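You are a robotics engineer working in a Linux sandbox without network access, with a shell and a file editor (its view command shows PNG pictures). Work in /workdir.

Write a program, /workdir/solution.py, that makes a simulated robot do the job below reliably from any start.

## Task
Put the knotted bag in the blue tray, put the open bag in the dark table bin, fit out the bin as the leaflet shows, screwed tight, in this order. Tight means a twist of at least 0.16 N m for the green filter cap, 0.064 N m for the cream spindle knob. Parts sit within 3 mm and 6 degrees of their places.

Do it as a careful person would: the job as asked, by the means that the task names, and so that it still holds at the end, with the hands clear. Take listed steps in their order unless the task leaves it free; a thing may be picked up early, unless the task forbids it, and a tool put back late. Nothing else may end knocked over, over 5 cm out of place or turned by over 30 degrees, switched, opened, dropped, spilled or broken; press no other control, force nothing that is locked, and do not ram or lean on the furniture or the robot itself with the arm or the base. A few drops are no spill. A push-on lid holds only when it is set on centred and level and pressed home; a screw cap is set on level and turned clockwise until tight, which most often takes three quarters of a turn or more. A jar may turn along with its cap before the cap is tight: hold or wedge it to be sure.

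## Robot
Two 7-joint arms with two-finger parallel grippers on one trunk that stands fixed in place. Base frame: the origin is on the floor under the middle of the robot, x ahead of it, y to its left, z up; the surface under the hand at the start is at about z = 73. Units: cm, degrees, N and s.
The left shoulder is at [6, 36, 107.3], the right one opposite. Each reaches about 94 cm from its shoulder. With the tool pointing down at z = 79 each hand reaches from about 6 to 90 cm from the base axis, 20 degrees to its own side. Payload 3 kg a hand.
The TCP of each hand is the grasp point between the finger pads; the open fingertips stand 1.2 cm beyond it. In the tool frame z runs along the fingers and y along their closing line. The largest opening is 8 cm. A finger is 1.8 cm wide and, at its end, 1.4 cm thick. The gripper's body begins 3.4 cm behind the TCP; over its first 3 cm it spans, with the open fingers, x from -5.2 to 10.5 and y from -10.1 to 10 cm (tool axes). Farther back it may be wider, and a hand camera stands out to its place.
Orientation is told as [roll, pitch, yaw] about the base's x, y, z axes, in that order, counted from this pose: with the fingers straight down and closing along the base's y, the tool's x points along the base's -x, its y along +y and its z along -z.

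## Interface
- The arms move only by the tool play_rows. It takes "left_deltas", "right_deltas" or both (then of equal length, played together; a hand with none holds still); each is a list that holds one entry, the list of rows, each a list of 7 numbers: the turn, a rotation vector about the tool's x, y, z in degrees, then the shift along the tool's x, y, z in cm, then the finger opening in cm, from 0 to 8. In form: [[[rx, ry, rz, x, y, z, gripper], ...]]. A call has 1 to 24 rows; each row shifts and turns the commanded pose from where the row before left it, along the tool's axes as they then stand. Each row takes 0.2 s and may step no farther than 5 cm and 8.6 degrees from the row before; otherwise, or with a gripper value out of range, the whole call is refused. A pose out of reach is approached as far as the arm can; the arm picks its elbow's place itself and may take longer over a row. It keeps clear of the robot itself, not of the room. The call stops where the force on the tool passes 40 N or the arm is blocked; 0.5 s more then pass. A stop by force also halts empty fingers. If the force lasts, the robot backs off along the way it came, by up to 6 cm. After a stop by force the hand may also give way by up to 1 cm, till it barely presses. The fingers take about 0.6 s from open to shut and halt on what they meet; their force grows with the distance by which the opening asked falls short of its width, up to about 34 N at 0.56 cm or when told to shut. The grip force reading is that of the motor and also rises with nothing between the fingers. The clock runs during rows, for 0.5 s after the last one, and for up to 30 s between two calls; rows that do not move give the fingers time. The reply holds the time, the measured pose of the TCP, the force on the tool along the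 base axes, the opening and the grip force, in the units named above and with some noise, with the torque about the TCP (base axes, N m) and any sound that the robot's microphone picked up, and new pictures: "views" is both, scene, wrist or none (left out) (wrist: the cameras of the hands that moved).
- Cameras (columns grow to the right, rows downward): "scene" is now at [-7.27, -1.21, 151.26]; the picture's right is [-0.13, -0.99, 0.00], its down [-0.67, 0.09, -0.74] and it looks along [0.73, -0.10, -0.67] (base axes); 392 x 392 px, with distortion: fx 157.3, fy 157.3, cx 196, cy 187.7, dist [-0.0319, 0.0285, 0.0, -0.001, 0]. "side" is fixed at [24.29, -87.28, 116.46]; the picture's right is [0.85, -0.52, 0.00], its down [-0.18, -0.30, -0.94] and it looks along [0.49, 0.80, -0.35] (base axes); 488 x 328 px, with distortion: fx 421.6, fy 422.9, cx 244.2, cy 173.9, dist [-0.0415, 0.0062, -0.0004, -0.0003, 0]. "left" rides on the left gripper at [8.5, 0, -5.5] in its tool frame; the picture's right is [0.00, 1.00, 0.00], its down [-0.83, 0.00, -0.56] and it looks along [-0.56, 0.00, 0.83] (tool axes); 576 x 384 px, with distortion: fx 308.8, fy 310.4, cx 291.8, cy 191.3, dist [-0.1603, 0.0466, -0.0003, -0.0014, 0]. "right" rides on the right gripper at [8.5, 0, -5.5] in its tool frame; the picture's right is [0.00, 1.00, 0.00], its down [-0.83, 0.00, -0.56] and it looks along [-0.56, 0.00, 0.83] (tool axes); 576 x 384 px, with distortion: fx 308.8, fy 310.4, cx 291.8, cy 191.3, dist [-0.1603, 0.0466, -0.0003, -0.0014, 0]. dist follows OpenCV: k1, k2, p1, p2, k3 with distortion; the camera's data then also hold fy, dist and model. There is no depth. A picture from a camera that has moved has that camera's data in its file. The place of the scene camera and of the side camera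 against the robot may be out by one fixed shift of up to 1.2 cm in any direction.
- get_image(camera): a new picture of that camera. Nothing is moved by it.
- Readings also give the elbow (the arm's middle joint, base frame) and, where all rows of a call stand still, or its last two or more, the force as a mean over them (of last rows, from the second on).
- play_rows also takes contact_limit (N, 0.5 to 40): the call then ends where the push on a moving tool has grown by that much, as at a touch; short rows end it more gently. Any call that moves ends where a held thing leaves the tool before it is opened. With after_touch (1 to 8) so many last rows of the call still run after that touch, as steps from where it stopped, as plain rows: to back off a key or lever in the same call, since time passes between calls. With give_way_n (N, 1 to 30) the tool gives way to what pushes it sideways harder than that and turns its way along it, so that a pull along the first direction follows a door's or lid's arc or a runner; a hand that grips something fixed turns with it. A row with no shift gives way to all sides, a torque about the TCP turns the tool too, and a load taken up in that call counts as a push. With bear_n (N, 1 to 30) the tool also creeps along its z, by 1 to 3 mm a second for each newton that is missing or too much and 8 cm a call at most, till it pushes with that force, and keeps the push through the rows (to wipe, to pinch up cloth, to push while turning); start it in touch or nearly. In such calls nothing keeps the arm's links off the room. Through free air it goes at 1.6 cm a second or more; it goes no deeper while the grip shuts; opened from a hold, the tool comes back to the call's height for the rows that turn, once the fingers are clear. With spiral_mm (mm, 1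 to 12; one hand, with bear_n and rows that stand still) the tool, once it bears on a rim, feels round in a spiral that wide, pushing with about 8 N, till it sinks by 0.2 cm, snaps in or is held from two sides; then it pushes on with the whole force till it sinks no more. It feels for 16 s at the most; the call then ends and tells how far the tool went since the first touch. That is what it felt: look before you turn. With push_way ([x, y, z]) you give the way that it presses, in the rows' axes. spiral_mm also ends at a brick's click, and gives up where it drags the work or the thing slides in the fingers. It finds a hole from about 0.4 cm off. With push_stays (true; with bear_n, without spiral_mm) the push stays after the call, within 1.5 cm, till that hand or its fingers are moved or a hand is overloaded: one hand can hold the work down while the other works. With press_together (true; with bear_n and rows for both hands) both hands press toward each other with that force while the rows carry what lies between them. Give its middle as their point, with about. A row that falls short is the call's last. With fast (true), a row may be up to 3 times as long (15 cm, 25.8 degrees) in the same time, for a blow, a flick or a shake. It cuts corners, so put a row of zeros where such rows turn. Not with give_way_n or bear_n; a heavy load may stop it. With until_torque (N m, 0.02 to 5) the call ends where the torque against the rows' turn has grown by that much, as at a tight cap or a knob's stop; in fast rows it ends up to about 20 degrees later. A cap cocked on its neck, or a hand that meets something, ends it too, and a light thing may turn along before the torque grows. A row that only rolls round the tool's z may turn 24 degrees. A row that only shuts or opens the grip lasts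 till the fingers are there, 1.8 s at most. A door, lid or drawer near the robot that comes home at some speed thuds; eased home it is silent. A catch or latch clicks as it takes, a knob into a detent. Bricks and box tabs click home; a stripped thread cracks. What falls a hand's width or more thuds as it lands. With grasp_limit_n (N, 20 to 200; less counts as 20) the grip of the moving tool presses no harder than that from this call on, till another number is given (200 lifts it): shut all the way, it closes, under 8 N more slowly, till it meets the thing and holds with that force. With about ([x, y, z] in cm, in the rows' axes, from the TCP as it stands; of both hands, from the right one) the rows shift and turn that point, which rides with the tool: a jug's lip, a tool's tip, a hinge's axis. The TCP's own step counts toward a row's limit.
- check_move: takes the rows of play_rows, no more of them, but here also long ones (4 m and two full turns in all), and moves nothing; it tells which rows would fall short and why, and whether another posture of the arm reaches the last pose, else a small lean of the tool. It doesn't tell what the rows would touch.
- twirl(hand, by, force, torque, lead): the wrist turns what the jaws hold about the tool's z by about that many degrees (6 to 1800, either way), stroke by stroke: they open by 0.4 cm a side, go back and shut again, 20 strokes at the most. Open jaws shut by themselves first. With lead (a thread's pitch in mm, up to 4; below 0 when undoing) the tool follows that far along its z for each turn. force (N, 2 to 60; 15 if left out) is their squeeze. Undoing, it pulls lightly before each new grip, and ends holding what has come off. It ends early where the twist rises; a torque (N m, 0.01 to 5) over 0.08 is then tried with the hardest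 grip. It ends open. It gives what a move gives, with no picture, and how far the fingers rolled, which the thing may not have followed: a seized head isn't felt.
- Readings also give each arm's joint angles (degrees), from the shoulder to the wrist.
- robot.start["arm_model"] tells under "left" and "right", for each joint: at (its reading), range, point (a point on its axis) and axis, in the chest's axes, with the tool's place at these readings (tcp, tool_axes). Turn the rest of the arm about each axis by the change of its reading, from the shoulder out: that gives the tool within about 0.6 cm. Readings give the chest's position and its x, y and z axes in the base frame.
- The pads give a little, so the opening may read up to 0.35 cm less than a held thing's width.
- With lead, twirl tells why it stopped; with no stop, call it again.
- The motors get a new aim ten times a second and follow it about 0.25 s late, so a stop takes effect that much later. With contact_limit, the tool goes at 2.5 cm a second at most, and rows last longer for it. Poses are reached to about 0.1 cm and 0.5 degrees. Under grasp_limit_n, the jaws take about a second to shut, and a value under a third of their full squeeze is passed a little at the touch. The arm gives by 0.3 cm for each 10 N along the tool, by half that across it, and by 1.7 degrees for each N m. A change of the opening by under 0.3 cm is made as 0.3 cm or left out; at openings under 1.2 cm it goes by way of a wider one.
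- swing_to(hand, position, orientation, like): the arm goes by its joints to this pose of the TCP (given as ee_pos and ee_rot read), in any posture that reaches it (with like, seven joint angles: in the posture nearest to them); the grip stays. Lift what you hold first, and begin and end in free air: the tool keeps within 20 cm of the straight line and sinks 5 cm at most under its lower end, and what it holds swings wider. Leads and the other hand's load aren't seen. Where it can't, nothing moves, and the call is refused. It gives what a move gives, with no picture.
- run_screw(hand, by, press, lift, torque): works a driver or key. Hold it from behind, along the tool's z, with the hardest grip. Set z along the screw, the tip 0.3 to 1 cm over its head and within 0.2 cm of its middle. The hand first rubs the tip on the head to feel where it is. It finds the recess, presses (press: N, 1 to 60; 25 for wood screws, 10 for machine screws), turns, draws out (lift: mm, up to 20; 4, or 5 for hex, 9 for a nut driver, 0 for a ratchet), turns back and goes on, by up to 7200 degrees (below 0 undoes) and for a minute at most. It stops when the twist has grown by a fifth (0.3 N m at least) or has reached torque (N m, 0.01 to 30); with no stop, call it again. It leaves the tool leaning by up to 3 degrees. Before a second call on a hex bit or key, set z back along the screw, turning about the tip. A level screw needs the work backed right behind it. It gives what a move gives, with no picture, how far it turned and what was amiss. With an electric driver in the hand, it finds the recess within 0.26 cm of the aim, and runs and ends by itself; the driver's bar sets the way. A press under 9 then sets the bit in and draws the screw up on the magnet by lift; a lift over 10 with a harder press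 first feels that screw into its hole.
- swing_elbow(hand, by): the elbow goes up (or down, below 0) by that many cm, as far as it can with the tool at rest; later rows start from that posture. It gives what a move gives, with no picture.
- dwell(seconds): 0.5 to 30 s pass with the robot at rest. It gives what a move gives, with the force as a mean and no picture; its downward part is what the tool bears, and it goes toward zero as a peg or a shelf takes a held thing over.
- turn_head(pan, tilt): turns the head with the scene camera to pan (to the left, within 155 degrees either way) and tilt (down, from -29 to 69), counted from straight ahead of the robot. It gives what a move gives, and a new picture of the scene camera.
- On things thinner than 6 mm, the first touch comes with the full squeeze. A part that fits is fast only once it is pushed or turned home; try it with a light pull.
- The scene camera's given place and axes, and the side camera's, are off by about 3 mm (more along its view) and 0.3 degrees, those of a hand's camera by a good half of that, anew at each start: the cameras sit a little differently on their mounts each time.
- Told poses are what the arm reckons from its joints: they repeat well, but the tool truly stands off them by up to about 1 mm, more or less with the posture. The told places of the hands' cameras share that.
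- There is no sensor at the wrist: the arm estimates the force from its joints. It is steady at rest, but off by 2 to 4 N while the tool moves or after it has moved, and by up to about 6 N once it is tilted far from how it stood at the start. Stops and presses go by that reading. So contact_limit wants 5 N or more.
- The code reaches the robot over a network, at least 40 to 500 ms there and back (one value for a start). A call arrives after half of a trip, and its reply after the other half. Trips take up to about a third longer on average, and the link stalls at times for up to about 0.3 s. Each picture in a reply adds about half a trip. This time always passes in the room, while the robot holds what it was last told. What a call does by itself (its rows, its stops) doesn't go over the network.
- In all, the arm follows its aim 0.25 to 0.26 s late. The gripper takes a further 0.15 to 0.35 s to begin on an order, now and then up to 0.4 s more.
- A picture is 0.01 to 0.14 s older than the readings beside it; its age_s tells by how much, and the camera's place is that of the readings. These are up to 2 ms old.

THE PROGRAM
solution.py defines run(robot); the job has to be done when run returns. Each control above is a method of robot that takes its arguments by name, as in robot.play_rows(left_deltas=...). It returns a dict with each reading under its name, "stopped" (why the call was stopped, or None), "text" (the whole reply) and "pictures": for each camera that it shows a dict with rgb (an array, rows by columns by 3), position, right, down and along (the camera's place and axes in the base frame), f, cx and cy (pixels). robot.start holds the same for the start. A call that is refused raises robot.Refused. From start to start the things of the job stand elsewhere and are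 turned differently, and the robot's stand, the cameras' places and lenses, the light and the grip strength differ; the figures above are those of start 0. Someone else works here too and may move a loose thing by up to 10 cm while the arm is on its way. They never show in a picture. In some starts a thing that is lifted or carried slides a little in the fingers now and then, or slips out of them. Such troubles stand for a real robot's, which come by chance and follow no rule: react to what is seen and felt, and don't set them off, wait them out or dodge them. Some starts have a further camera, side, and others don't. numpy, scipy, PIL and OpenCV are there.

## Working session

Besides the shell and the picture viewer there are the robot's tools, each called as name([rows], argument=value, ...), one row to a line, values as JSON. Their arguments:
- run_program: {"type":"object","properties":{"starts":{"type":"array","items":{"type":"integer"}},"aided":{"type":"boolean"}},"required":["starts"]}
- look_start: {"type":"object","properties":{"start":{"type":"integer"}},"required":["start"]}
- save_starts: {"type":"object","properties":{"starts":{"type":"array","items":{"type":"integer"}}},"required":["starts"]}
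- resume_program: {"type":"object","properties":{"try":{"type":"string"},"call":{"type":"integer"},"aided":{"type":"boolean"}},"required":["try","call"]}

Start 0 reads:
clock: 0.0
left_ee_pos: [65.64, 15.95, 99.58]
left_ee_rot: [0.0, 0.0, 0.0]
left_ft_force: [0.0, 0.0, 0.0]
left_wrist_torque: [0.0, 0.0, 0.0]
left_gripper_width: 7.99
left_grip_force: 0.1
left_joint angles: [12.4, 18.2, 6.8, 105.8, -2.5, 56.2, 20.3]
left_elbow: [23.01, 31.29, 134.8]
right_ee_pos: [59.91, -28.64, 110.1]
right_ee_rot: [0.0, -0.1, 0.0]
right_ft_force: [0.0, 0.0, 0.0]
right_wrist_torque: [0.0, 0.0, 0.0]
right_gripper_width: 7.99
right_grip_force: 0.0
right_joint angles: [4.8, -1.9, 3.0, 116.3, 0.1, 65.5, 7.6]
right_elbow: [13.11, -35.01, 139.21]
chest position: [-0.01, -0.0, 107.3]
chest axes: [[1.0, 0.0, 0.0], [0.0, 1.0, 0.0], [0.0, 0.0, 1.0]]
head pan, tilt: [-7.6, 42.4]
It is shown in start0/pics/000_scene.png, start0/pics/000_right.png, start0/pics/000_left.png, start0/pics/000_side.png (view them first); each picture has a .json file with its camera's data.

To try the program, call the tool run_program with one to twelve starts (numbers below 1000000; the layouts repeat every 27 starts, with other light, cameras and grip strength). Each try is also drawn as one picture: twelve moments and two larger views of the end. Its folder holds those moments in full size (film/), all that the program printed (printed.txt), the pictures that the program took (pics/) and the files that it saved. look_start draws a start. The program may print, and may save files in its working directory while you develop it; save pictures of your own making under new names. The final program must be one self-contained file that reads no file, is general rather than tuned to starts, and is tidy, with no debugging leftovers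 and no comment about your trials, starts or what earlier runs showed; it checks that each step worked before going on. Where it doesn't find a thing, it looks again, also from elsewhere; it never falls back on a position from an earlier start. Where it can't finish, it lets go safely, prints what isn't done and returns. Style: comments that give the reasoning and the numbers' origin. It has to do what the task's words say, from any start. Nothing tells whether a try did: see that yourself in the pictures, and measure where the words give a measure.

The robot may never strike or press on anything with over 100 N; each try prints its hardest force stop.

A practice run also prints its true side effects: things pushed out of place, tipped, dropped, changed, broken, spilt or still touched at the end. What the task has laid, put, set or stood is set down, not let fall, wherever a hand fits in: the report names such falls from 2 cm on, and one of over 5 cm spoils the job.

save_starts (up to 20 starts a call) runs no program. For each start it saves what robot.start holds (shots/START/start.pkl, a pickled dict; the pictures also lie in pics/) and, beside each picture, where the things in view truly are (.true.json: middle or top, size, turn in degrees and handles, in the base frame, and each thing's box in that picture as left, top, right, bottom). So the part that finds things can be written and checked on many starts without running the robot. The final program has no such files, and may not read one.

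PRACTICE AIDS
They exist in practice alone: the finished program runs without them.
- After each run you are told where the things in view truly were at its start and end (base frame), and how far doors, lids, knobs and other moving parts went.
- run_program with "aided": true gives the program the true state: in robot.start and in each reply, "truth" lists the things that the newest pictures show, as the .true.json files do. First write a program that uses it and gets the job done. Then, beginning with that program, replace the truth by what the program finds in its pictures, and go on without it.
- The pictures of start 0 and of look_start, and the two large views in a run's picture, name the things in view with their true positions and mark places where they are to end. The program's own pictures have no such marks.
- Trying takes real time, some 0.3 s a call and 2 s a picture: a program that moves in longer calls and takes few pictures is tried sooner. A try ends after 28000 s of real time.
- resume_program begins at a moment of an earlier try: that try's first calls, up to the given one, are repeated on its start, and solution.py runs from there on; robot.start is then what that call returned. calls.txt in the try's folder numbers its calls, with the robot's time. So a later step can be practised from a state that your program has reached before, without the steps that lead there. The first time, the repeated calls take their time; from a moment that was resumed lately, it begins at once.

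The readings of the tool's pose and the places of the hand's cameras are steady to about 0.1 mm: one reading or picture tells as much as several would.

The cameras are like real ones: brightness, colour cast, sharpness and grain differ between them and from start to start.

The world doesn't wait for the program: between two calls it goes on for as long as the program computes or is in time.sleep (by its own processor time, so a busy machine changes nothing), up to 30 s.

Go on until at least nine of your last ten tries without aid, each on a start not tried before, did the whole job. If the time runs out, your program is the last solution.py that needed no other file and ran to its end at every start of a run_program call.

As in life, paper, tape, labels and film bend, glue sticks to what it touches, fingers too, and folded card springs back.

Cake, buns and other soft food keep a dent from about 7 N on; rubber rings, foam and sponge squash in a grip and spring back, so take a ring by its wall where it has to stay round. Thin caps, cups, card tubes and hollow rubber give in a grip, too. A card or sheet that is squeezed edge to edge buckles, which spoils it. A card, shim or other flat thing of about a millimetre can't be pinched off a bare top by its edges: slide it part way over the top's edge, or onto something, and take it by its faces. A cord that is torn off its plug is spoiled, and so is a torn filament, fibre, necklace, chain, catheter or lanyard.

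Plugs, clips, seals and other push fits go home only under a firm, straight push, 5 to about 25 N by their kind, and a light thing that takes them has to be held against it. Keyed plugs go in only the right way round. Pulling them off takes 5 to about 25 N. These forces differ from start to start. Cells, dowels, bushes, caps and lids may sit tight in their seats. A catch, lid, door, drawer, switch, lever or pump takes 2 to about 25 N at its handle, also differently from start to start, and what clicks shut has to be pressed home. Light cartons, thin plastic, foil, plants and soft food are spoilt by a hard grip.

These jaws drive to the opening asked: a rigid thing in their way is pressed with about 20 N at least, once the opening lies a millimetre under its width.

```bash
cd /workdir; ls -laR . | head -50; cat start0/pics/*.json; nproc; free -g; python3 -c "import cv2, scipy, numpy; print(cv2.__version__, scipy.__version__, numpy.__version__)"
```

```text
.:
total 16
drwxr-xr-x  4 agent agent 4096 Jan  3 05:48 .
drwxr-xr-x 22 root  root  4096 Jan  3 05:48 ..
drwxr-xr-x  2 agent agent 4096 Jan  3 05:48 pics
drwxr-xr-x  3 agent agent 4096 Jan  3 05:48 start0

./pics:
total 8
drwxr-xr-x 2 agent agent 4096 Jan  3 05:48 .
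drwxr-xr-x 4 agent agent 4096 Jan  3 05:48 ..

./start0:
total 12
drwxr-xr-x 3 agent agent 4096 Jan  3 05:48 .
drwxr-xr-x 4 agent agent 4096 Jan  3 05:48 ..
drwxr-xr-x 2 agent agent 4096 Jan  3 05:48 pics

./start0/pics:
total 1120
drwxr-xr-x 2 agent agent   4096 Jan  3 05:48 .
drwxr-xr-x 3 agent agent   4096 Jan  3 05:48 ..
-rw-r--r-- 1 agent agent    275 Jan  1  1970 000_left.json
-rw-r--r-- 1 agent agent 301409 Jan  1  1970 000_left.png
-rw-r--r-- 1 agent agent    274 Jan  1  1970 000_right.json
-rw-r--r-- 1 agent agent 302633 Jan  1  1970 000_right.png
-rw-r--r-- 1 agent agent    271 Jan  1  1970 000_scene.json
-rw-r--r-- 1 agent agent 246109 Jan  1  1970 000_scene.png
-rw-r--r-- 1 agent agent    276 Jan  1  1970 000_side.json
-rw-r--r-- 1 agent agent 265023 Jan  1  1970 000_side.png
{"position": [57.21, 15.82, 105.15], "right": [0.0012, 1.0, -0.0011], "down": [0.8268, -0.0004, 0.5627], "along": [0.5627, -0.0016, -0.8268], "f": 308.8, "cx": 291.8, "cy": 191.3, "fy": 310.4, "dist": [-0.1603, 0.0466, -0.0003, -0.0014, 0], "model": "radial", "age_s": 0.039}{"position": [51.48, -28.56, 115.53], "right": [0.0012, 1.0, -0.0003], "down": [0.8258, -0.0008, 0.564], "along": [0.564, -0.0009, -0.8258], "f": 308.8, "cx": 291.8, "cy": 191.3, "fy": 310.4, "dist": [-0.1603, 0.0466, -0.0003, -0.0014, 0], "model": "radial", "age_s": 0.045}{"position": [-7.27, -1.21, 151.26], "right": [-0.1317, -0.9913, 0.0], "down": [-0.6689, 0.0889, -0.738], "along": [0.7316, -0.0972, -0.6748], "f": 157.3, "cx": 196.0, "cy": 187.7, "fy": 157.3, "dist": [-0.0319, 0.0285, 0.0, -0.001, 0], "model": "radial", "age_s": 0.044}{"position": [24.29, -87.28, 116.46], "right": [0.8524, -0.5229, 0.0], "down": [-0.182, -0.2967, -0.9375], "along": [0.4902, 0.7991, -0.3481], "f": 421.6, "cx": 244.2, "cy": 173.9, "fy":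 422.9, "dist": [-0.0415, 0.0062, -0.0004, -0.0003, 0], "model": "radial", "age_s": 0.095}2
               total        used        free      shared  buff/cache   available
Mem:               3           0           3           0           0           3
Swap:              0           0           0
4.12.0 1.16.1 2.3.5
```

View /workdir/start0/pics/000_scene.png

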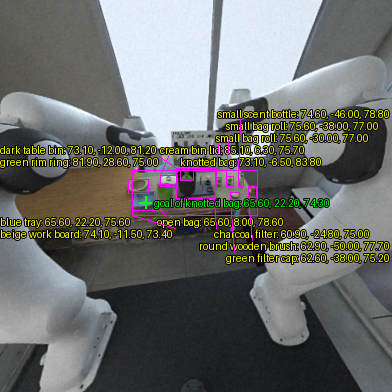

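View /workdir/start0/pics/000_right.png

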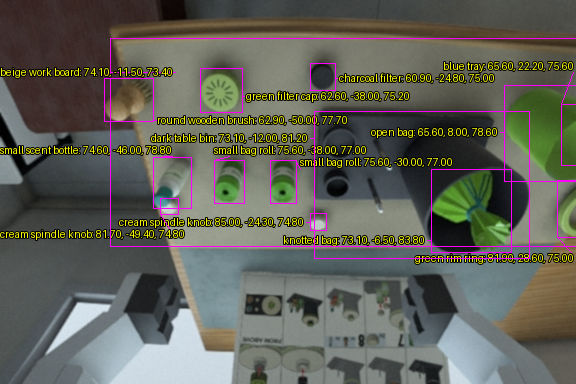

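View /workdir/start0/pics/000_left.png

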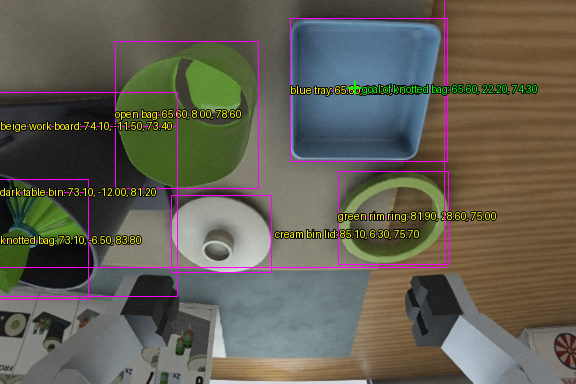

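View /workdir/start0/pics/000_side.png

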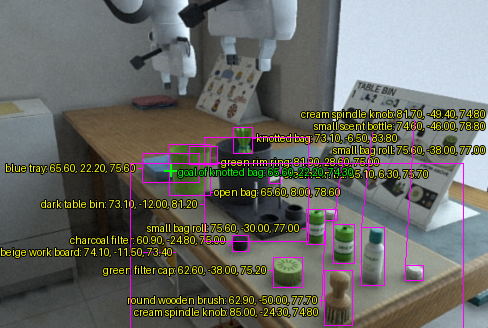

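save_starts(starts=[0,1,2,3,4,5,6,7,8,9,10,11,12,13])

```text
shots/0: start.pkl, pics/000_scene.true.json, pics/000_right.true.json, pics/000_left.true.json, pics/000_side.true.json
shots/1: start.pkl, pics/000_scene.true.json, pics/000_right.true.json, pics/000_left.true.json, pics/000_side.true.json
shots/2: start.pkl, pics/000_scene.true.json, pics/000_right.true.json, pics/000_left.true.json, pics/000_side.true.json
shots/3: start.pkl, pics/000_scene.true.json, pics/000_right.true.json, pics/000_left.true.json, pics/000_side.true.json
shots/4: start.pkl, pics/000_scene.true.json, pics/000_right.true.json, pics/000_left.true.json, pics/000_side.true.json
shots/5: start.pkl, pics/000_scene.true.json, pics/000_right.true.json, pics/000_left.true.json, pics/000_side.true.json
shots/6: start.pkl, pics/000_scene.true.json, pics/000_right.true.json, pics/000_left.true.json, pics/000_side.true.json
shots/7: start.pkl, pics/000_scene.true.json, pics/000_right.true.json, pics/000_left.true.json, pics/000_side.true.json
shots/8: start.pkl, pics/000_scene.true.json, pics/000_right.true.json, pics/000_left.true.json, pics/000_side.true.json
shots/9: start.pkl, pics/000_scene.true.json, pics/000_right.true.json, pics/000_left.true.json, pics/000_side.true.json
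shots/10: start.pkl, pics/000_scene.true.json, pics/000_right.true.json, pics/000_left.true.json, pics/000_side.true.json
shots/11: start.pkl, pics/000_scene.true.json, pics/000_right.true.json, pics/000_left.true.json, pics/000_side.true.json
shots/12: start.pkl, pics/000_scene.true.json, pics/000_right.true.json, pics/000_left.true.json, pics/000_side.true.json
shots/13: start.pkl, pics/000_scene.true.json, pics/000_right.true.json, pics/000_left.true.json, pics/000_side.true.json
```

save_starts(starts=[14,15,16,17,18,19,20,21,22,23,24,25,26])

```text
shots/14: start.pkl, pics/000_scene.true.json, pics/000_right.true.json, pics/000_left.true.json, pics/000_side.true.json
shots/15: start.pkl, pics/000_scene.true.json, pics/000_right.true.json, pics/000_left.true.json, pics/000_side.true.json
shots/16: start.pkl, pics/000_scene.true.json, pics/000_right.true.json, pics/000_left.true.json, pics/000_side.true.json
shots/17: start.pkl, pics/000_scene.true.json, pics/000_right.true.json, pics/000_left.true.json, pics/000_side.true.json
shots/18: start.pkl, pics/000_scene.true.json, pics/000_right.true.json, pics/000_left.true.json, pics/000_side.true.json
shots/19: start.pkl, pics/000_scene.true.json, pics/000_right.true.json, pics/000_left.true.json, pics/000_side.true.json
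shots/20: start.pkl, pics/000_scene.true.json, pics/000_right.true.json, pics/000_left.true.json, pics/000_side.true.json
shots/21: start.pkl, pics/000_scene.true.json, pics/000_right.true.json, pics/000_left.true.json, pics/000_side.true.json
shots/22: start.pkl, pics/000_scene.true.json, pics/000_right.true.json, pics/000_left.true.json, pics/000_side.true.json
shots/23: start.pkl, pics/000_scene.true.json, pics/000_right.true.json, pics/000_left.true.json, pics/000_side.true.json
shots/24: start.pkl, pics/000_scene.true.json, pics/000_right.true.json, pics/000_left.true.json, pics/000_side.true.json
shots/25: start.pkl, pics/000_scene.true.json, pics/000_right.true.json, pics/000_left.true.json, pics/000_side.true.json
shots/26: start.pkl, pics/000_scene.true.json, pics/000_right.true.json, pics/000_left.true.json, pics/000_side.true.json
```

```bash
cd /workdir; ls -R shots/0; python3 -c "
import json,pickle
for c in ['scene','right','left','side']:
    print(c)
    d=json.load(open(f'shots/0/pics/000_{c}.true.json'))
    print(json.dumps(d))
s=pickle.load(open('shots/0/start.pkl','rb'))
for k,v in s.items():
    if k!='pictures': print(k,v)
print({k:{a:(b if a!='rgb' else b.shape) for a,b in v.items()} for k,v in s['pictures'].items()})
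"
```

```text
shots/0:
pics
start.pkl

shots/0/pics:
000_left.json
000_left.png
000_left.true.json
000_right.json
000_right.png
000_right.true.json
000_scene.json
000_scene.png
000_scene.true.json
000_side.json
000_side.png
000_side.true.json
scene
{"time_s": 0.0, "things": [{"name": "knotted bag", "centre": [73.1, -6.5, 83.8], "size": [9.2, 9.2, 16.6], "yaw": -90.0, "tilt": 0, "foot_top_z": [75.5, 92.1], "box": [180, 168, 193, 180]}, {"name": "carry tray", "top": [65.6, 22.2, 74.3], "size": [11.6, 11.6], "yaw": -90.0}, {"name": "open bag", "centre": [65.6, 8.0, 78.6], "corners": [[62.3, 4.6, 84.8], [69.4, 4.2, 84.7], [69.0, 11.4, 84.8], [61.9, 11.7, 84.7]], "top_z": 84.8, "box": [157, 184, 173, 205]}, {"name": "green rim ring", "centre": [81.9, 28.6, 75.0], "size": [13.9, 13.9, 2.2], "yaw": -84.0, "tilt": 0, "foot_top_z": [73.9, 76.1], "box": [128, 179, 148, 193]}, {"name": "cream bin lid", "centre": [85.1, 6.3, 75.7], "size": [13.4, 13.4, 3.6], "yaw": -90.0, "tilt": 0, "foot_top_z": [73.9, 77.5], "box": [160, 175, 177, 186]}, {"name": "charcoal filter", "centre": [60.9, -24.8, 75.0], "size": [3.0, 3.0, 2.2], "yaw": 73.0, "tilt": 0, "foot_top_z": [73.9, 76.1], "box": [214, 197, 219, 202]}, {"name": "small bag roll", "centre": [75.6, -30.0, 77.0], "size": [3.5, 3.5, 6.2], "yaw": -90.0, "tilt": 0, "foot_top_z": [73.9, 80.1], "box": [216, 177, 221, 187]}, {"name": "small bag roll", "centre": [75.6, -38.0, 77.0], "size": [3.5, 3.5, 6.2], "yaw": -90.0, "tilt": 0, "foot_top_z": [73.9, 80.1], "box": [226, 176, 233, 186]}, {"name": "round wooden brush", "centre": [62.9, -50.0, 77.7], "size": [3.9, 3.9, 7.7], "yaw": 50.0, "tilt": 0, "foot_top_z": [73.9, 81.6], "box": [248, 186, 256, 197]}, {"name": "small scent bottle", "centre": [74.6, -46.0, 78.8], "size": [3.2, 3.2, 9.8], "yaw":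 -90.0, "tilt": 0, "foot_top_z": [73.9, 83.7], "box": [238, 173, 243, 186]}, {"name": "green filter cap", "centre": [62.6, -38.0, 75.2], "size": [4.9, 4.9, 2.7], "yaw": -90.0, "tilt": 0, "foot_top_z": [73.9, 76.6], "box": [230, 192, 239, 199]}, {"name": "cream spindle knob", "centre": [85.0, -24.3, 74.8], "size": [2.8, 2.8, 1.9], "yaw": 111.0, "tilt": 0, "foot_top_z": [73.9, 75.8]}, {"name": "cream spindle knob", "centre": [81.7, -49.4, 74.8], "size": [2.8, 2.8, 1.9], "yaw": -124.0, "tilt": 0, "foot_top_z": [73.9, 75.8]}, {"name": "blue tray", "centre": [65.6, 22.2, 75.6], "size": [13.0, 13.0, 3.5], "yaw": -90.0, "tilt": 0, "foot_top_z": [73.9, 77.4], "box": [132, 191, 155, 210]}, {"name": "dark table bin", "centre": [73.1, -12.0, 81.2], "size": [26.0, 14.4, 14.6], "yaw": -90.0, "tilt": 0, "foot_top_z": [73.9, 88.5], "box": [176, 168, 215, 198]}, {"name": "beige work board", "centre": [74.1, -11.5, 73.4], "size": [81.0, 37.0, 0.9], "yaw": -90.0, "tilt": 0, "foot_top_z": [73.0, 73.9], "box": [132, 170, 257, 215]}]}
right
{"time_s": 0.0, "things": [{"name": "knotted bag", "centre": [73.1, -6.5, 83.8], "size": [9.2, 9.2, 16.6], "yaw": -90.0, "tilt": 0, "foot_top_z": [75.5, 92.1], "box": [431, 169, 511, 252]}, {"name": "carry tray", "top": [65.6, 22.2, 74.3], "size": [11.6, 11.6], "yaw": -90.0}, {"name": "open bag", "centre": [65.6, 8.0, 78.6], "corners": [[62.3, 4.6, 84.8], [69.4, 4.2, 84.7], [69.0, 11.4, 84.8], [61.9, 11.7, 84.7]], "top_z": 84.8, "box": [504, 85, 586, 181]}, {"name": "green rim ring", "centre": [81.9, 28.6, 75.0], "size": [13.9, 13.9, 2.2], "yaw": -84.0, "tilt": 0, "foot_top_z": [73.9, 76.1], "box": [557, 180, 586, 237]}, {"name": "cream bin lid", "centre": [85.1, 6.3, 75.7], "size": [13.4, 13.4, 3.6], "yaw": -90.0, "tilt": 0, "foot_top_z": [73.9, 77.5]},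 {"name": "charcoal filter", "centre": [60.9, -24.8, 75.0], "size": [3.0, 3.0, 2.2], "yaw": 73.0, "tilt": 0, "foot_top_z": [73.9, 76.1], "box": [310, 63, 335, 90]}, {"name": "small bag roll", "centre": [75.6, -30.0, 77.0], "size": [3.5, 3.5, 6.2], "yaw": -90.0, "tilt": 0, "foot_top_z": [73.9, 80.1], "box": [270, 160, 296, 203]}, {"name": "small bag roll", "centre": [75.6, -38.0, 77.0], "size": [3.5, 3.5, 6.2], "yaw": -90.0, "tilt": 0, "foot_top_z": [73.9, 80.1], "box": [214, 160, 244, 203]}, {"name": "round wooden brush", "centre": [62.9, -50.0, 77.7], "size": [3.9, 3.9, 7.7], "yaw": 50.0, "tilt": 0, "foot_top_z": [73.9, 81.6], "box": [104, 78, 153, 121]}, {"name": "small scent bottle", "centre": [74.6, -46.0, 78.8], "size": [3.2, 3.2, 9.8], "yaw": -90.0, "tilt": 0, "foot_top_z": [73.9, 83.7], "box": [153, 157, 191, 208]}, {"name": "green filter cap", "centre": [62.6, -38.0, 75.2], "size": [4.9, 4.9, 2.7], "yaw": -90.0, "tilt": 0, "foot_top_z": [73.9, 76.6], "box": [200, 68, 242, 112]}, {"name": "cream spindle knob", "centre": [85.0, -24.3, 74.8], "size": [2.8, 2.8, 1.9], "yaw": 111.0, "tilt": 0, "foot_top_z": [73.9, 75.8], "box": [310, 213, 326, 230]}, {"name": "cream spindle knob", "centre": [81.7, -49.4, 74.8], "size": [2.8, 2.8, 1.9], "yaw": -124.0, "tilt": 0, "foot_top_z": [73.9, 75.8], "box": [160, 198, 178, 214]}, {"name": "blue tray", "centre": [65.6, 22.2, 75.6], "size": [13.0, 13.0, 3.5], "yaw": -90.0, "tilt": 0, "foot_top_z": [73.9, 77.4], "box": [561, 104, 586, 165]}, {"name": "dark table bin", "centre": [73.1, -12.0, 81.2], "size": [26.0, 14.4, 14.6], "yaw": -90.0, "tilt": 0, "foot_top_z": [73.9, 88.5], "box": [314, 111, 529, 258]}, {"name": "beige work board", "centre": [74.1, -11.5, 73.4], "size": [81.0, 37.0, 0.9], "yaw": -90.0, "tilt": 0, "foot_top_z": [73.0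, 73.9], "box": [110, 38, 585, 246]}]}
left
{"time_s": 0.0, "things": [{"name": "knotted bag", "centre": [73.1, -6.5, 83.8], "size": [9.2, 9.2, 16.6], "yaw": -90.0, "tilt": 0, "foot_top_z": [75.5, 92.1], "box": [-6, 179, 88, 299]}, {"name": "carry tray", "top": [65.6, 22.2, 74.3], "size": [11.6, 11.6], "yaw": -90.0}, {"name": "open bag", "centre": [65.6, 8.0, 78.6], "corners": [[62.3, 4.6, 84.8], [69.4, 4.2, 84.7], [69.0, 11.4, 84.8], [61.9, 11.7, 84.7]], "top_z": 84.8, "box": [115, 41, 258, 188]}, {"name": "green rim ring", "centre": [81.9, 28.6, 75.0], "size": [13.9, 13.9, 2.2], "yaw": -84.0, "tilt": 0, "foot_top_z": [73.9, 76.1], "box": [338, 171, 448, 264]}, {"name": "cream bin lid", "centre": [85.1, 6.3, 75.7], "size": [13.4, 13.4, 3.6], "yaw": -90.0, "tilt": 0, "foot_top_z": [73.9, 77.5], "box": [171, 195, 271, 272]}, {"name": "charcoal filter", "centre": [60.9, -24.8, 75.0], "size": [3.0, 3.0, 2.2], "yaw": 73.0, "tilt": 0, "foot_top_z": [73.9, 76.1]}, {"name": "small bag roll", "centre": [75.6, -30.0, 77.0], "size": [3.5, 3.5, 6.2], "yaw": -90.0, "tilt": 0, "foot_top_z": [73.9, 80.1]}, {"name": "small bag roll", "centre": [75.6, -38.0, 77.0], "size": [3.5, 3.5, 6.2], "yaw": -90.0, "tilt": 0, "foot_top_z": [73.9, 80.1]}, {"name": "round wooden brush", "centre": [62.9, -50.0, 77.7], "size": [3.9, 3.9, 7.7], "yaw": 50.0, "tilt": 0, "foot_top_z": [73.9, 81.6]}, {"name": "small scent bottle", "centre": [74.6, -46.0, 78.8], "size": [3.2, 3.2, 9.8], "yaw": -90.0, "tilt": 0, "foot_top_z": [73.9, 83.7]}, {"name": "green filter cap", "centre": [62.6, -38.0, 75.2], "size": [4.9, 4.9, 2.7], "yaw": -90.0, "tilt": 0, "foot_top_z": [73.9, 76.6]}, {"name": "cream spindle knob", "centre": [85.0, -24.3, 74.8], "size": [2.8, 2.8, 1.9], "yaw": 111.0, "tilt": 0, "foot_top_z": [73.9, 75.8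]}, {"name": "cream spindle knob", "centre": [81.7, -49.4, 74.8], "size": [2.8, 2.8, 1.9], "yaw": -124.0, "tilt": 0, "foot_top_z": [73.9, 75.8]}, {"name": "blue tray", "centre": [65.6, 22.2, 75.6], "size": [13.0, 13.0, 3.5], "yaw": -90.0, "tilt": 0, "foot_top_z": [73.9, 77.4], "box": [290, 18, 447, 161]}, {"name": "dark table bin", "centre": [73.1, -12.0, 81.2], "size": [26.0, 14.4, 14.6], "yaw": -90.0, "tilt": 0, "foot_top_z": [73.9, 88.5], "box": [-4, 92, 177, 296]}, {"name": "beige work board", "centre": [74.1, -11.5, 73.4], "size": [81.0, 37.0, 0.9], "yaw": -90.0, "tilt": 0, "foot_top_z": [73.0, 73.9], "box": [-5, -13, 444, 267]}]}
side
{"time_s": 0.0, "things": [{"name": "knotted bag", "centre": [73.1, -6.5, 83.8], "size": [9.2, 9.2, 16.6], "yaw": -90.0, "tilt": 0, "foot_top_z": [75.5, 92.1], "box": [233, 127, 252, 153]}, {"name": "carry tray", "top": [65.6, 22.2, 74.3], "size": [11.6, 11.6], "yaw": -90.0}, {"name": "open bag", "centre": [65.6, 8.0, 78.6], "corners": [[62.3, 4.6, 84.8], [69.4, 4.2, 84.7], [69.0, 11.4, 84.8], [61.9, 11.7, 84.7]], "top_z": 84.8, "box": [169, 144, 210, 195]}, {"name": "green rim ring", "centre": [81.9, 28.6, 75.0], "size": [13.9, 13.9, 2.2], "yaw": -84.0, "tilt": 0, "foot_top_z": [73.9, 76.1], "box": [189, 146, 217, 164]}, {"name": "cream bin lid", "centre": [85.1, 6.3, 75.7], "size": [13.4, 13.4, 3.6], "yaw": -90.0, "tilt": 0, "foot_top_z": [73.9, 77.5], "box": [269, 168, 280, 183]}, {"name": "charcoal filter", "centre": [60.9, -24.8, 75.0], "size": [3.0, 3.0, 2.2], "yaw": 73.0, "tilt": 0, "foot_top_z": [73.9, 76.1], "box": [232, 235, 248, 251]}, {"name": "small bag roll", "centre": [75.6, -30.0, 77.0], "size": [3.5, 3.5, 6.2], "yaw": -90.0, "tilt": 0, "foot_top_z": [73.9, 80.1], "box": [306, 209, 325, 244]}, {"name": "small bag roll",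 "centre": [75.6, -38.0, 77.0], "size": [3.5, 3.5, 6.2], "yaw": -90.0, "tilt": 0, "foot_top_z": [73.9, 80.1], "box": [333, 224, 354, 263]}, {"name": "round wooden brush", "centre": [62.9, -50.0, 77.7], "size": [3.9, 3.9, 7.7], "yaw": 50.0, "tilt": 0, "foot_top_z": [73.9, 81.6], "box": [324, 270, 352, 325]}, {"name": "small scent bottle", "centre": [74.6, -46.0, 78.8], "size": [3.2, 3.2, 9.8], "yaw": -90.0, "tilt": 0, "foot_top_z": [73.9, 83.7], "box": [361, 227, 384, 285]}, {"name": "green filter cap", "centre": [62.6, -38.0, 75.2], "size": [4.9, 4.9, 2.7], "yaw": -90.0, "tilt": 0, "foot_top_z": [73.9, 76.6], "box": [273, 257, 302, 287]}, {"name": "cream spindle knob", "centre": [85.0, -24.3, 74.8], "size": [2.8, 2.8, 1.9], "yaw": 111.0, "tilt": 0, "foot_top_z": [73.9, 75.8], "box": [325, 209, 337, 220]}, {"name": "cream spindle knob", "centre": [81.7, -49.4, 74.8], "size": [2.8, 2.8, 1.9], "yaw": -124.0, "tilt": 0, "foot_top_z": [73.9, 75.8], "box": [405, 265, 423, 280]}, {"name": "blue tray", "centre": [65.6, 22.2, 75.6], "size": [13.0, 13.0, 3.5], "yaw": -90.0, "tilt": 0, "foot_top_z": [73.9, 77.4], "box": [142, 153, 199, 182]}, {"name": "dark table bin", "centre": [73.1, -12.0, 81.2], "size": [26.0, 14.4, 14.6], "yaw": -90.0, "tilt": 0, "foot_top_z": [73.9, 88.5], "box": [204, 137, 308, 241]}, {"name": "beige work board", "centre": [74.1, -11.5, 73.4], "size": [81.0, 37.0, 0.9], "yaw": -90.0, "tilt": 0, "foot_top_z": [73.0, 73.9], "box": [130, 163, 463, 346]}]}
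stopped None
text clock: 0.0
left_ee_pos: [65.64, 15.95, 99.58]
left_ee_rot: [0.0, 0.0, 0.0]
left_ft_force: [0.0, 0.0, 0.0]
left_wrist_torque: [0.0, 0.0, 0.0]
left_gripper_width: 7.99
left_grip_force: 0.1
left_joint angles: [12.4, 18.2, 6.8, 105.8, -2.5, 56.2, 20.3]
left_elbow: [23.01, 31.29, 134.8]
right_ee_pos: [59.91, -28.64, 110.1]
right_ee_rot: [0.0, -0.1, 0.0]
right_ft_force: [0.0, 0.0, 0.0]
right_wrist_torque: [0.0, 0.0, 0.0]
right_gripper_width: 7.99
right_grip_force: 0.0
right_joint angles: [4.8, -1.9, 3.0, 116.3, 0.1, 65.5, 7.6]
right_elbow: [13.11, -35.01, 139.21]
chest position: [-0.01, -0.0, 107.3]
chest axes: [[1.0, 0.0, 0.0], [0.0, 1.0, 0.0], [0.0, 0.0, 1.0]]
head pan, tilt: [-7.6, 42.4]
clock 0.0
left_ee_pos [65.64, 15.95, 99.58]
left_ee_rot [0.0, 0.0, 0.0]
left_ft_force [0.0, 0.0, 0.0]
left_wrist_torque [0.0, 0.0, 0.0]
left_gripper_width 7.99
left_grip_force 0.1
left_joint angles [12.4, 18.2, 6.8, 105.8, -2.5, 56.2, 20.3]
left_elbow [23.01, 31.29, 134.8]
right_ee_pos [59.91, -28.64, 110.1]
right_ee_rot [0.0, -0.1, 0.0]
right_ft_force [0.0, 0.0, 0.0]
right_wrist_torque [0.0, 0.0, 0.0]
right_gripper_width 7.99
right_grip_force 0.0
right_joint angles [4.8, -1.9, 3.0, 116.3, 0.1, 65.5, 7.6]
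right_elbow [13.11, -35.01, 139.21]
chest position [-0.01, -0.0, 107.3]
chest axes [[1.0, 0.0, 0.0], [0.0, 1.0, 0.0], [0.0, 0.0, 1.0]]
head pan, tilt [-7.6, 42.4]
arm_model {'left': {'at': [12.35, 18.16, 6.81, 105.76, -2.54, 56.24, 20.27], 'range': [[-164.0, 164.0], [-99.0, 99.0], [-164.0, 164.0], [6.0, 174.0], [-164.0, 164.0], [-33.0, 179.0], [-209.0, 119.0]], 'point': [[6.0, 36.0, 0.0], [6.0, 36.0, 0.0], [15.62, 33.89, 30.03], [23.01, 31.27, 27.47], [57.39, 18.99, 12.98], [57.39, 18.99, 12.98], [65.64, 15.94, 2.28]], 'axis': [[0.0, 0.0, -1.0], [0.2139, 0.9769, 0.0], [-0.3044, 0.0667, -0.9502], [0.3225, 0.9459, -0.0369], [-0.78, 0.2876, 0.5558], [0.346, 0.9383, 0.0], [0.0001, 0.0, 1.0]], 'slides': [False, False, False, False, False, False, False], 'tcp': [65.64, 15.94, -7.72], 'tool_axes': [[-1.0, -0.0005, 0.0001], [-0.0005, 1.0, 0.0], [-0.0001, 0.0, -1.0]]}, 'right': {'at': [4.76, -1.89, 2.96, 116.29, 0.15, 65.5, 7.62], 'range': [[-164.0, 164.0], [-99.0, 99.0], [-164.0, 164.0], [6.0, 174.0], [-164.0, 164.0], [-33.0, 179.0], [-209.0, 119.0]], 'point': [[6.0, -36.0, 0.0], [6.0, -36.0, 0.0], [4.96, -36.09, 31.58], [13.13, -34.98, 31.85], [51.17, -29.84, 23.5], [51.17, -29.84, 23.5], [59.91, -28.66, 12.82]], 'axis': [[0.0, 0.0, 1.0], [-0.0829, 0.9966, 0.0], [-0.0328, -0.0027, 0.9995], [-0.1342, 0.991, -0.0017], [0.9025, 0.1215, -0.4131], [-0.1332, 0.9911, 0.0006], [0.0017, 0.0008, -1.0]], 'slides': [False, False, False, False, False, False, False], 'tcp': [59.92, -28.65, 2.82], 'tool_axes': [[-1.0, -0.0006, -0.0017], [-0.0006, 1.0, 0.0008], [0.0017, 0.0008, -1.0]]}}
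{'scene': {'position': array([ -7.27,  -1.21, 151.26]), 'right': array([-0.1317, -0.9913,  0.    ]), 'down': array([-0.6689,  0.0889, -0.738 ]), 'along': array([ 0.7316, -0.0972, -0.6748]), 'f': 157.3, 'cx': 196.0, 'cy': 187.7, 'fy': 157.3, 'dist': array([-0.0319,  0.0285,  0.    , -0.001 ,  0.    ]), 'model': 'radial', 'age_s': 0.044, 'rgb': (392, 392, 3)}, 'right': {'position': array([ 51.48, -28.56, 115.53]), 'right': array([ 1.2e-03,  1.0e+00, -3.0e-04]), 'down': array([ 8.258e-01, -8.000e-04,  5.640e-01]), 'along': array([ 0.564 , -0.0009, -0.8258]), 'f': 308.8, 'cx': 291.8, 'cy': 191.3, 'fy': 310.4, 'dist': array([-0.1603,  0.0466, -0.0003, -0.0014,  0.    ]), 'model': 'radial', 'age_s': 0.045, 'rgb': (384, 576, 3)}, 'left': {'position': array([ 57.21,  15.82, 105.15]), 'right': array([ 0.0012,  1.    , -0.0011]), 'down': array([ 8.268e-01, -4.000e-04,  5.627e-01]), 'along': array([ 0.5627, -0.0016, -0.8268]), 'f': 308.8, 'cx': 291.8, 'cy': 191.3, 'fy': 310.4, 'dist': array([-0.1603,  0.0466, -0.0003, -0.0014,  0.    ]), 'model': 'radial', 'age_s': 0.039, 'rgb': (384, 576, 3)}, 'side': {'position': array([ 24.29, -87.28, 116.46]), 'right': array([ 0.8524, -0.5229,  0.    ]), 'down': array([-0.182 , -0.2967, -0.9375]), 'along': array([ 0.4902,  0.7991, -0.3481]), 'f': 421.6, 'cx': 244.2, 'cy': 173.9, 'fy': 422.9, 'dist': array([-0.0415,  0.0062, -0.0004, -0.0003,  0.    ]), 'model': 'radial', 'age_s': 0.095, 'rgb': (328, 488, 3)}}
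```

```bash
cd /workdir; mkdir -p dev v; cat > dev/tab.py <<'E'
import json,pickle,glob,os
import numpy as np
def truth(s):
    T={}
    for f in glob.glob(f'/workdir/shots/{s}/pics/*.true.json'):
        for t in json.load(open(f))['things']:
            k=(t['name'],tuple(t.get('centre',t.get('top'))))
            T[k]=t
    return list(T.values())
if __name__=='__main__':
  for s in range(27):
    st=pickle.load(open(f'shots/{s}/start.pkl','rb'))
    print('==',s,st['left_ee_pos'],st['left_ee_rot'],st['right_ee_pos'],st['right_ee_rot'],list(st['pictures']),st['chest position'],st['head pan, tilt'])
    for t in sorted(truth(s),key=lambda t:t['name']):
        if t['name']=='carry tray':continue
        print('   ',t['name'],t.get('centre'),t.get('size'),t.get('yaw'),t.get('tilt') or '')
E
python3 dev/tab.py > dev/tab.txt; head -100 dev/tab.txt; grep == dev/tab.txt
```

```text
== 0 [65.64, 15.95, 99.58] [0.0, 0.0, 0.0] [59.91, -28.64, 110.1] [0.0, -0.1, 0.0] ['scene', 'right', 'left', 'side'] [-0.01, -0.0, 107.3] [-7.6, 42.4]
    beige work board [74.1, -11.5, 73.4] [81.0, 37.0, 0.9] -90.0 
    blue tray [65.6, 22.2, 75.6] [13.0, 13.0, 3.5] -90.0 
    charcoal filter [60.9, -24.8, 75.0] [3.0, 3.0, 2.2] 73.0 
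    cream bin lid [85.1, 6.3, 75.7] [13.4, 13.4, 3.6] -90.0 
    cream spindle knob [85.0, -24.3, 74.8] [2.8, 2.8, 1.9] 111.0 
    cream spindle knob [81.7, -49.4, 74.8] [2.8, 2.8, 1.9] -124.0 
    dark table bin [73.1, -12.0, 81.2] [26.0, 14.4, 14.6] -90.0 
    green filter cap [62.6, -38.0, 75.2] [4.9, 4.9, 2.7] -90.0 
    green rim ring [81.9, 28.6, 75.0] [13.9, 13.9, 2.2] -84.0 
    knotted bag [73.1, -6.5, 83.8] [9.2, 9.2, 16.6] -90.0 
    open bag [65.6, 8.0, 78.6] None None 
    round wooden brush [62.9, -50.0, 77.7] [3.9, 3.9, 7.7] 50.0 
    small bag roll [75.6, -30.0, 77.0] [3.5, 3.5, 6.2] -90.0 
    small bag roll [75.6, -38.0, 77.0] [3.5, 3.5, 6.2] -90.0 
    small scent bottle [74.6, -46.0, 78.8] [3.2, 3.2, 9.8] -90.0 
== 1 [52.0, 24.03, 104.75] [0.0, 0.0, 0.0] [62.99, -21.62, 100.16] [0.0, 0.0, 0.0] ['scene', 'right', 'left', 'side'] [0.03, 0.01, 107.31] [3.0, 41.4]
    beige work board [74.1, 3.5, 73.4] [81.0, 37.0, 0.9] -90.0 
    blue tray [65.6, 37.2, 75.6] [13.0, 13.0, 3.5] -90.0 
    charcoal filter [61.2, -13.5, 75.0] [3.0, 3.0, 2.2] -41.0 
    cream bin lid [85.1, 21.3, 75.7] [13.4, 13.4, 3.6] -90.0 
    cream spindle knob [73.4, -13.9, 74.8] [2.8, 2.8, 1.9] -55.0 
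    cream spindle knob [68.6, -23.0, 74.8] [2.8, 2.8, 1.9] -90.0 
    dark table bin [73.1, 3.0, 81.2] [26.0, 14.4, 14.6] -90.0 
    green filter cap [62.6, -23.0, 75.2] [4.9, 4.9, 2.7] -90.0 
    green rim ring [82.0, 41.8, 75.0] [13.9, 13.9, 2.2] -17.0 
    knotted bag [73.1, 8.5, 83.8] [9.2, 9.2, 16.6] -90.0 
    open bag [65.6, 23.0, 78.6] None None 
    round wooden brush [79.8, -34.0, 77.7] [3.9, 3.9, 7.7] -101.0 
    small bag roll [58.0, -3.7, 77.0] [3.5, 3.5, 6.2] -98.0 
    small bag roll [73.6, -25.2, 77.0] [3.5, 3.5, 6.2] -95.0 
    small scent bottle [74.6, -31.0, 78.8] [3.2, 3.2, 9.8] -90.0 
== 2 [45.54, 25.71, 101.81] [-0.1, -0.1, -0.3] [49.35, -17.86, 106.74] [0.0, 0.0, -0.1] ['scene', 'right', 'left', 'side'] [-0.0, 0.01, 107.3] [0.4, 44.9]
    blue tray [65.6, 37.2, 75.6] [13.0, 13.0, 3.5] -90.0 
    charcoal filter [57.9, -15.1, 75.0] [3.0, 3.0, 2.2] -17.0 
    cream bin lid [85.1, 21.3, 75.7] [13.4, 13.4, 3.6] -90.0 
    cream spindle knob [58.4, -3.7, 74.8] [2.8, 2.8, 1.9] 150.0 
    cream spindle knob [68.6, -23.0, 74.8] [2.8, 2.8, 1.9] -90.0 
    dark table bin [73.1, 3.0, 81.2] [26.0, 14.4, 14.6] -90.0 
    green filter cap [82.8, -35.0, 75.2] [4.9, 4.9, 2.7] -97.0 
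    green rim ring [83.6, 36.7, 75.0] [13.9, 13.9, 2.2] -90.0 
    knotted bag [73.1, 8.5, 83.8] [9.2, 9.2, 16.6] -90.0 
    open bag [65.6, 23.0, 78.6] None None 
    round wooden brush [66.7, -34.7, 77.7] [3.9, 3.9, 7.7] -90.0 
    small bag roll [86.9, -10.4, 77.0] [3.5, 3.5, 6.2] 79.0 
    small bag roll [75.6, -23.0, 77.0] [3.5, 3.5, 6.2] -90.0 
    small scent bottle [74.6, -31.0, 78.8] [3.2, 3.2, 9.8] -90.0 
== 3 [63.07, 29.68, 107.6] [0.0, 0.0, 0.0] [54.55, -25.15, 103.74] [0.0, 0.0, 0.0] ['scene', 'right', 'left', 'side'] [-0.0, 0.01, 107.3] [5.2, 38.7]
    beige work board [74.1, 3.5, 73.4] [81.0, 37.0, 0.9] -90.0 
    blue tray [65.6, 37.2, 75.6] [13.0, 13.0, 3.5] -90.0 
    charcoal filter [57.2, -8.0, 75.0] [3.0, 3.0, 2.2] -47.0 
    cream bin lid [85.1, 21.3, 75.7] [13.4, 13.4, 3.6] -90.0 
    cream spindle knob [57.2, -16.9, 74.8] [2.8, 2.8, 1.9] 157.0 
    cream spindle knob [70.5, -16.5, 74.8] [2.8, 2.8, 1.9] -69.0 
    dark table bin [73.1, 3.0, 81.2] [26.0, 14.4, 14.6] -90.0 
    green filter cap [62.6, -23.0, 75.2] [4.9, 4.9, 2.7] -90.0 
    green rim ring [85.0, 45.8, 74.8] [13.9, 13.9, 2.2] -57.0 7
    knotted bag [73.1, 8.5, 83.8] [9.2, 9.2, 16.6] -90.0 
    open bag [65.6, 23.0, 78.6] None None 
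    round wooden brush [64.6, -31.0, 77.7] [3.9, 3.9, 7.7] -90.0 
    small bag roll [87.7, -10.3, 77.0] [3.5, 3.5, 6.2] 6.0 
    small bag roll [74.3, -23.8, 77.0] [3.5, 3.5, 6.2] -12.0 
    small scent bottle [74.6, -31.0, 78.8] [3.2, 3.2, 9.8] -90.0 
== 4 [55.77, 22.21, 99.91] [0.0, 0.0, 0.0] [60.98, -32.31, 105.94] [-0.1, 0.0, 0.0] ['scene', 'right', 'left', 'side'] [0.01, -0.0, 107.3] [-1.0, 34.8]
    beige work board [74.1, -1.5, 73.4] [81.0, 37.0, 0.9] -90.0 
    blue tray [65.6, 32.2, 75.6] [13.0, 13.0, 3.5] -90.0 
    charcoal filter [66.0, -19.7, 75.0] [3.0, 3.0, 2.2] 164.0 
    cream bin lid [85.1, 16.3, 75.7] [13.4, 13.4, 3.6] -90.0 
    cream spindle knob [71.5, -19.1, 74.8] [2.8, 2.8, 1.9] -176.0 
    cream spindle knob [68.6, -28.0, 74.8] [2.8, 2.8, 1.9] -90.0 
    dark table bin [73.1, -2.0, 81.2] [26.0, 14.4, 14.6] -90.0 
    green filter cap [62.6, -28.0, 75.2] [4.9, 4.9, 2.7] -90.0 
    green rim ring [86.6, 41.3, 74.8] [13.9, 13.9, 2.2] -41.0 6
    knotted bag [73.1, 3.5, 83.8] [9.2, 9.2, 16.6] -90.0 
    open bag [65.6, 18.0, 78.6] None None 
    round wooden brush [68.1, -40.3, 77.7] [3.9, 3.9, 7.7] -101.0 
    small bag roll [56.7, -18.5, 77.0] [3.5, 3.5, 6.2] 144.0 
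    small bag roll [75.6, -28.0, 77.0] [3.5, 3.5, 6.2] -90.0 
    small scent bottle [74.6, -36.0, 78.8] [3.2, 3.2, 9.8] -90.0 
== 5 [57.57, 25.6, 103.93] [0.0, 0.0, -0.1] [64.67, -17.21, 109.22] [0.0, 0.0, 0.0] ['scene', 'right', 'left', 'side'] [0.0, -0.0, 107.3] [-1.0, 43.3]
    beige work board [79.1, 3.5, 73.4] [81.0, 37.0, 0.9] -90.0 
    blue tray [70.6, 37.2, 75.6] [13.0, 13.0, 3.5] -90.0 
    charcoal filter [63.7, -3.7, 75.0] [3.0, 3.0, 2.2] -22.0 
    cream bin lid [90.1, 21.3, 75.7] [13.4, 13.4, 3.6] -90.0 
    cream spindle knob [70.1, -14.6, 74.8] [2.8, 2.8, 1.9] -11.0 
    cream spindle knob [73.6, -23.0, 74.8] [2.8, 2.8, 1.9] -90.0 
    dark table bin [78.1, 3.0, 81.2] [26.0, 14.4, 14.6] -90.0 
    green filter cap [67.6, -23.0, 75.2] [4.9, 4.9, 2.7] -90.0 
    green rim ring [89.5, 40.6, 75.0] [13.9, 13.9, 2.2] -149.0 
    knotted bag [78.1, 8.5, 83.8] [9.2, 9.2, 16.6] -90.0 
    open bag [70.6, 23.0, 78.6] None None 
    round wooden brush [74.2, -34.4, 77.7] [3.9, 3.9, 7.7] -71.0 
    small bag roll [80.6, -15.0, 77.0] [3.5, 3.5, 6.2] -90.0 
    small bag roll [80.6, -23.0, 77.0] [3.5, 3.5, 6.2] -90.0 
    small scent bottle [79.2, -28.4, 78.8] [3.2, 3.2, 9.8] -108.0 
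== 6 [57.28, 25.15, 106.43] [0.0, 0.0, 0.0] [48.76, -16.21, 100.45] [0.1, 0.0, -0.1] ['scene', 'right', 'left', 'side'] [-0.0, -0.01, 107.3] [-6.5, 40.1]
    beige work board [74.1, -1.5, 73.4] [81.0, 37.0, 0.9] -90.0 
    blue tray [65.6, 32.2, 75.6] [13.0, 13.0, 3.5] -90.0 
    charcoal filter [73.9, -18.0, 75.0] [3.0, 3.0, 2.2] -98.0 
    cream bin lid [85.1, 16.3, 75.7] [13.4, 13.4, 3.6] -90.0 
== 0 [65.64, 15.95, 99.58] [0.0, 0.0, 0.0] [59.91, -28.64, 110.1] [0.0, -0.1, 0.0] ['scene', 'right', 'left', 'side'] [-0.01, -0.0, 107.3] [-7.6, 42.4]
== 1 [52.0, 24.03, 104.75] [0.0, 0.0, 0.0] [62.99, -21.62, 100.16] [0.0, 0.0, 0.0] ['scene', 'right', 'left', 'side'] [0.03, 0.01, 107.31] [3.0, 41.4]
== 2 [45.54, 25.71, 101.81] [-0.1, -0.1, -0.3] [49.35, -17.86, 106.74] [0.0, 0.0, -0.1] ['scene', 'right', 'left', 'side'] [-0.0, 0.01, 107.3] [0.4, 44.9]
== 3 [63.07, 29.68, 107.6] [0.0, 0.0, 0.0] [54.55, -25.15, 103.74] [0.0, 0.0, 0.0] ['scene', 'right', 'left', 'side'] [-0.0, 0.01, 107.3] [5.2, 38.7]
== 4 [55.77, 22.21, 99.91] [0.0, 0.0, 0.0] [60.98, -32.31, 105.94] [-0.1, 0.0, 0.0] ['scene', 'right', 'left', 'side'] [0.01, -0.0, 107.3] [-1.0, 34.8]
== 5 [57.57, 25.6, 103.93] [0.0, 0.0, -0.1] [64.67, -17.21, 109.22] [0.0, 0.0, 0.0] ['scene', 'right', 'left', 'side'] [0.0, -0.0, 107.3] [-1.0, 43.3]
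== 6 [57.28, 25.15, 106.43] [0.0, 0.0, 0.0] [48.76, -16.21, 100.45] [0.1, 0.0, -0.1] ['scene', 'right', 'left', 'side'] [-0.0, -0.01, 107.3] [-6.5, 40.1]
== 7 [62.02, 27.95, 110.18] [0.0, 0.0, 0.0] [62.07, -19.5, 102.91] [0.0, 0.1, 0.1] ['scene', 'right', 'left', 'side'] [0.02, 0.0, 107.28] [2.2, 43.1]
== 8 [63.13, 25.31, 105.04] [0.0, -0.1, 0.0] [50.93, -29.32, 99.89] [0.0, 0.1, -0.1] ['scene', 'right', 'left', 'side'] [-0.01, 0.02, 107.3] [-2.6, 48.8]
== 9 [62.32, 23.47, 106.3] [0.0, 0.0, 0.0] [34.83, -66.49, 100.07] [0.0, 0.0, -0.1] ['scene', 'right', 'left', 'side'] [0.02, -0.0, 107.3] [2.1, 32.5]
== 10 [56.48, 23.16, 99.57] [0.0, 0.0, -0.1] [51.04, -25.49, 101.88] [0.0, 0.0, 0.1] ['scene', 'right', 'left', 'side'] [-0.01, -0.0, 107.3] [1.6, 45.4]
== 11 [46.51, 21.95, 107.06] [0.1, 0.1, -0.1] [35.0, -66.34, 108.19] [0.0, 0.0, 0.0] ['scene', 'right', 'left', 'side'] [-0.02, 0.02, 107.3] [3.5, 41.2]
== 12 [56.03, 22.8, 110.17] [0.0, 0.1, -0.2] [60.25, -31.24, 101.94] [0.0, 0.0, 0.0] ['scene', 'right', 'left', 'side'] [-0.0, -0.01, 107.3] [2.8, 44.8]
== 13 [55.48, 26.71, 106.37] [0.0, 0.0, 0.0] [56.81, -25.68, 103.03] [0.0, 0.0, -0.1] ['scene', 'right', 'left', 'side'] [-0.0, 0.01, 107.28] [2.4, 49.1]
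== 14 [64.22, 22.22, 105.74] [0.0, 0.0, -0.1] [36.18, -65.21, 101.57] [0.0, 0.0, 0.0] ['scene', 'right', 'left', 'side'] [0.01, -0.0, 107.31] [2.3, 43.2]
== 15 [59.03, 22.34, 100.19] [0.1, -0.1, 0.0] [64.69, -22.4, 101.47] [-0.1, -0.1, 0.0] ['scene', 'right', 'left', 'side'] [-0.01, 0.01, 107.3] [-0.3, 48.6]
== 16 [52.33, 27.58, 104.94] [-0.1, 0.0, 0.0] [64.25, -20.23, 102.65] [0.0, 0.0, 0.0] ['scene', 'right', 'left', 'side'] [0.0, 0.01, 107.31] [-2.0, 40.7]
== 17 [52.11, 16.8, 105.95] [0.0, 0.0, 0.0] [32.32, -68.72, 101.52] [0.0, 0.0, 0.0] ['scene', 'right', 'left', 'side'] [-0.0, 0.01, 107.3] [-7.8, 36.8]
== 18 [51.45, 17.04, 102.17] [0.0, 0.0, -0.1] [49.43, -21.98, 108.01] [0.0, 0.1, 0.0] ['scene', 'right', 'left', 'side'] [-0.01, -0.0, 107.29] [-1.0, 36.7]
== 19 [57.12, 25.53, 100.32] [0.0, 0.0, 0.0] [58.04, -22.46, 99.31] [0.0, 0.0, 0.0] ['scene', 'right', 'left', 'side'] [-0.01, -0.02, 107.29] [1.3, 34.5]
== 20 [47.09, 22.38, 99.46] [0.0, -0.1, -0.1] [54.99, -19.65, 106.95] [0.0, 0.1, 0.0] ['scene', 'right', 'left', 'side'] [0.0, -0.01, 107.29] [1.2, 49.4]
== 21 [55.41, 24.65, 99.8] [0.0, 0.0, 0.0] [51.9, -20.43, 104.07] [0.0, 0.0, 0.0] ['scene', 'right', 'left', 'side'] [-0.01, -0.01, 107.31] [3.4, 37.4]
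== 22 [52.02, 18.83, 100.53] [0.1, 0.0, -0.2] [54.78, -23.8, 102.78] [0.0, 0.0, 0.0] ['scene', 'right', 'left', 'side'] [0.0, 0.01, 107.29] [-1.4, 52.2]
== 23 [62.15, 15.21, 102.92] [0.0, 0.0, 0.0] [56.3, -26.38, 109.85] [0.0, 0.1, 0.0] ['scene', 'right', 'left', 'side'] [0.0, -0.0, 107.28] [-8.7, 49.9]
== 24 [59.01, 30.05, 105.67] [0.0, 0.0, -0.1] [56.88, -19.2, 104.99] [-0.1, 0.1, 0.1] ['scene', 'right', 'left', 'side'] [0.0, 0.01, 107.31] [0.0, 38.9]
== 25 [62.52, 12.29, 106.3] [0.0, 0.0, 0.0] [47.86, -31.84, 102.66] [0.0, 0.0, 0.0] ['scene', 'right', 'left', 'side'] [0.02, -0.0, 107.29] [-8.7, 47.8]
== 26 [58.53, 27.56, 102.8] [0.0, 0.0, -0.1] [62.85, -23.77, 100.76] [0.0, 0.0, -0.1] ['scene', 'right', 'left', 'side'] [0.02, 0.0, 107.29] [1.8, 37.7]
```

```bash
cd /workdir; python3 -c "
from PIL import Image
a=Image.open('shots/0/pics/000_side.png');a.resize((a.width*3,a.height*3),Image.LANCZOS).save('v/a.png')
a=Image.open('shots/0/pics/000_right.png');a.rotate(180).resize((a.width*2,a.height*2),Image.LANCZOS).save('v/b.png')
"
```

```text
(no output)
```

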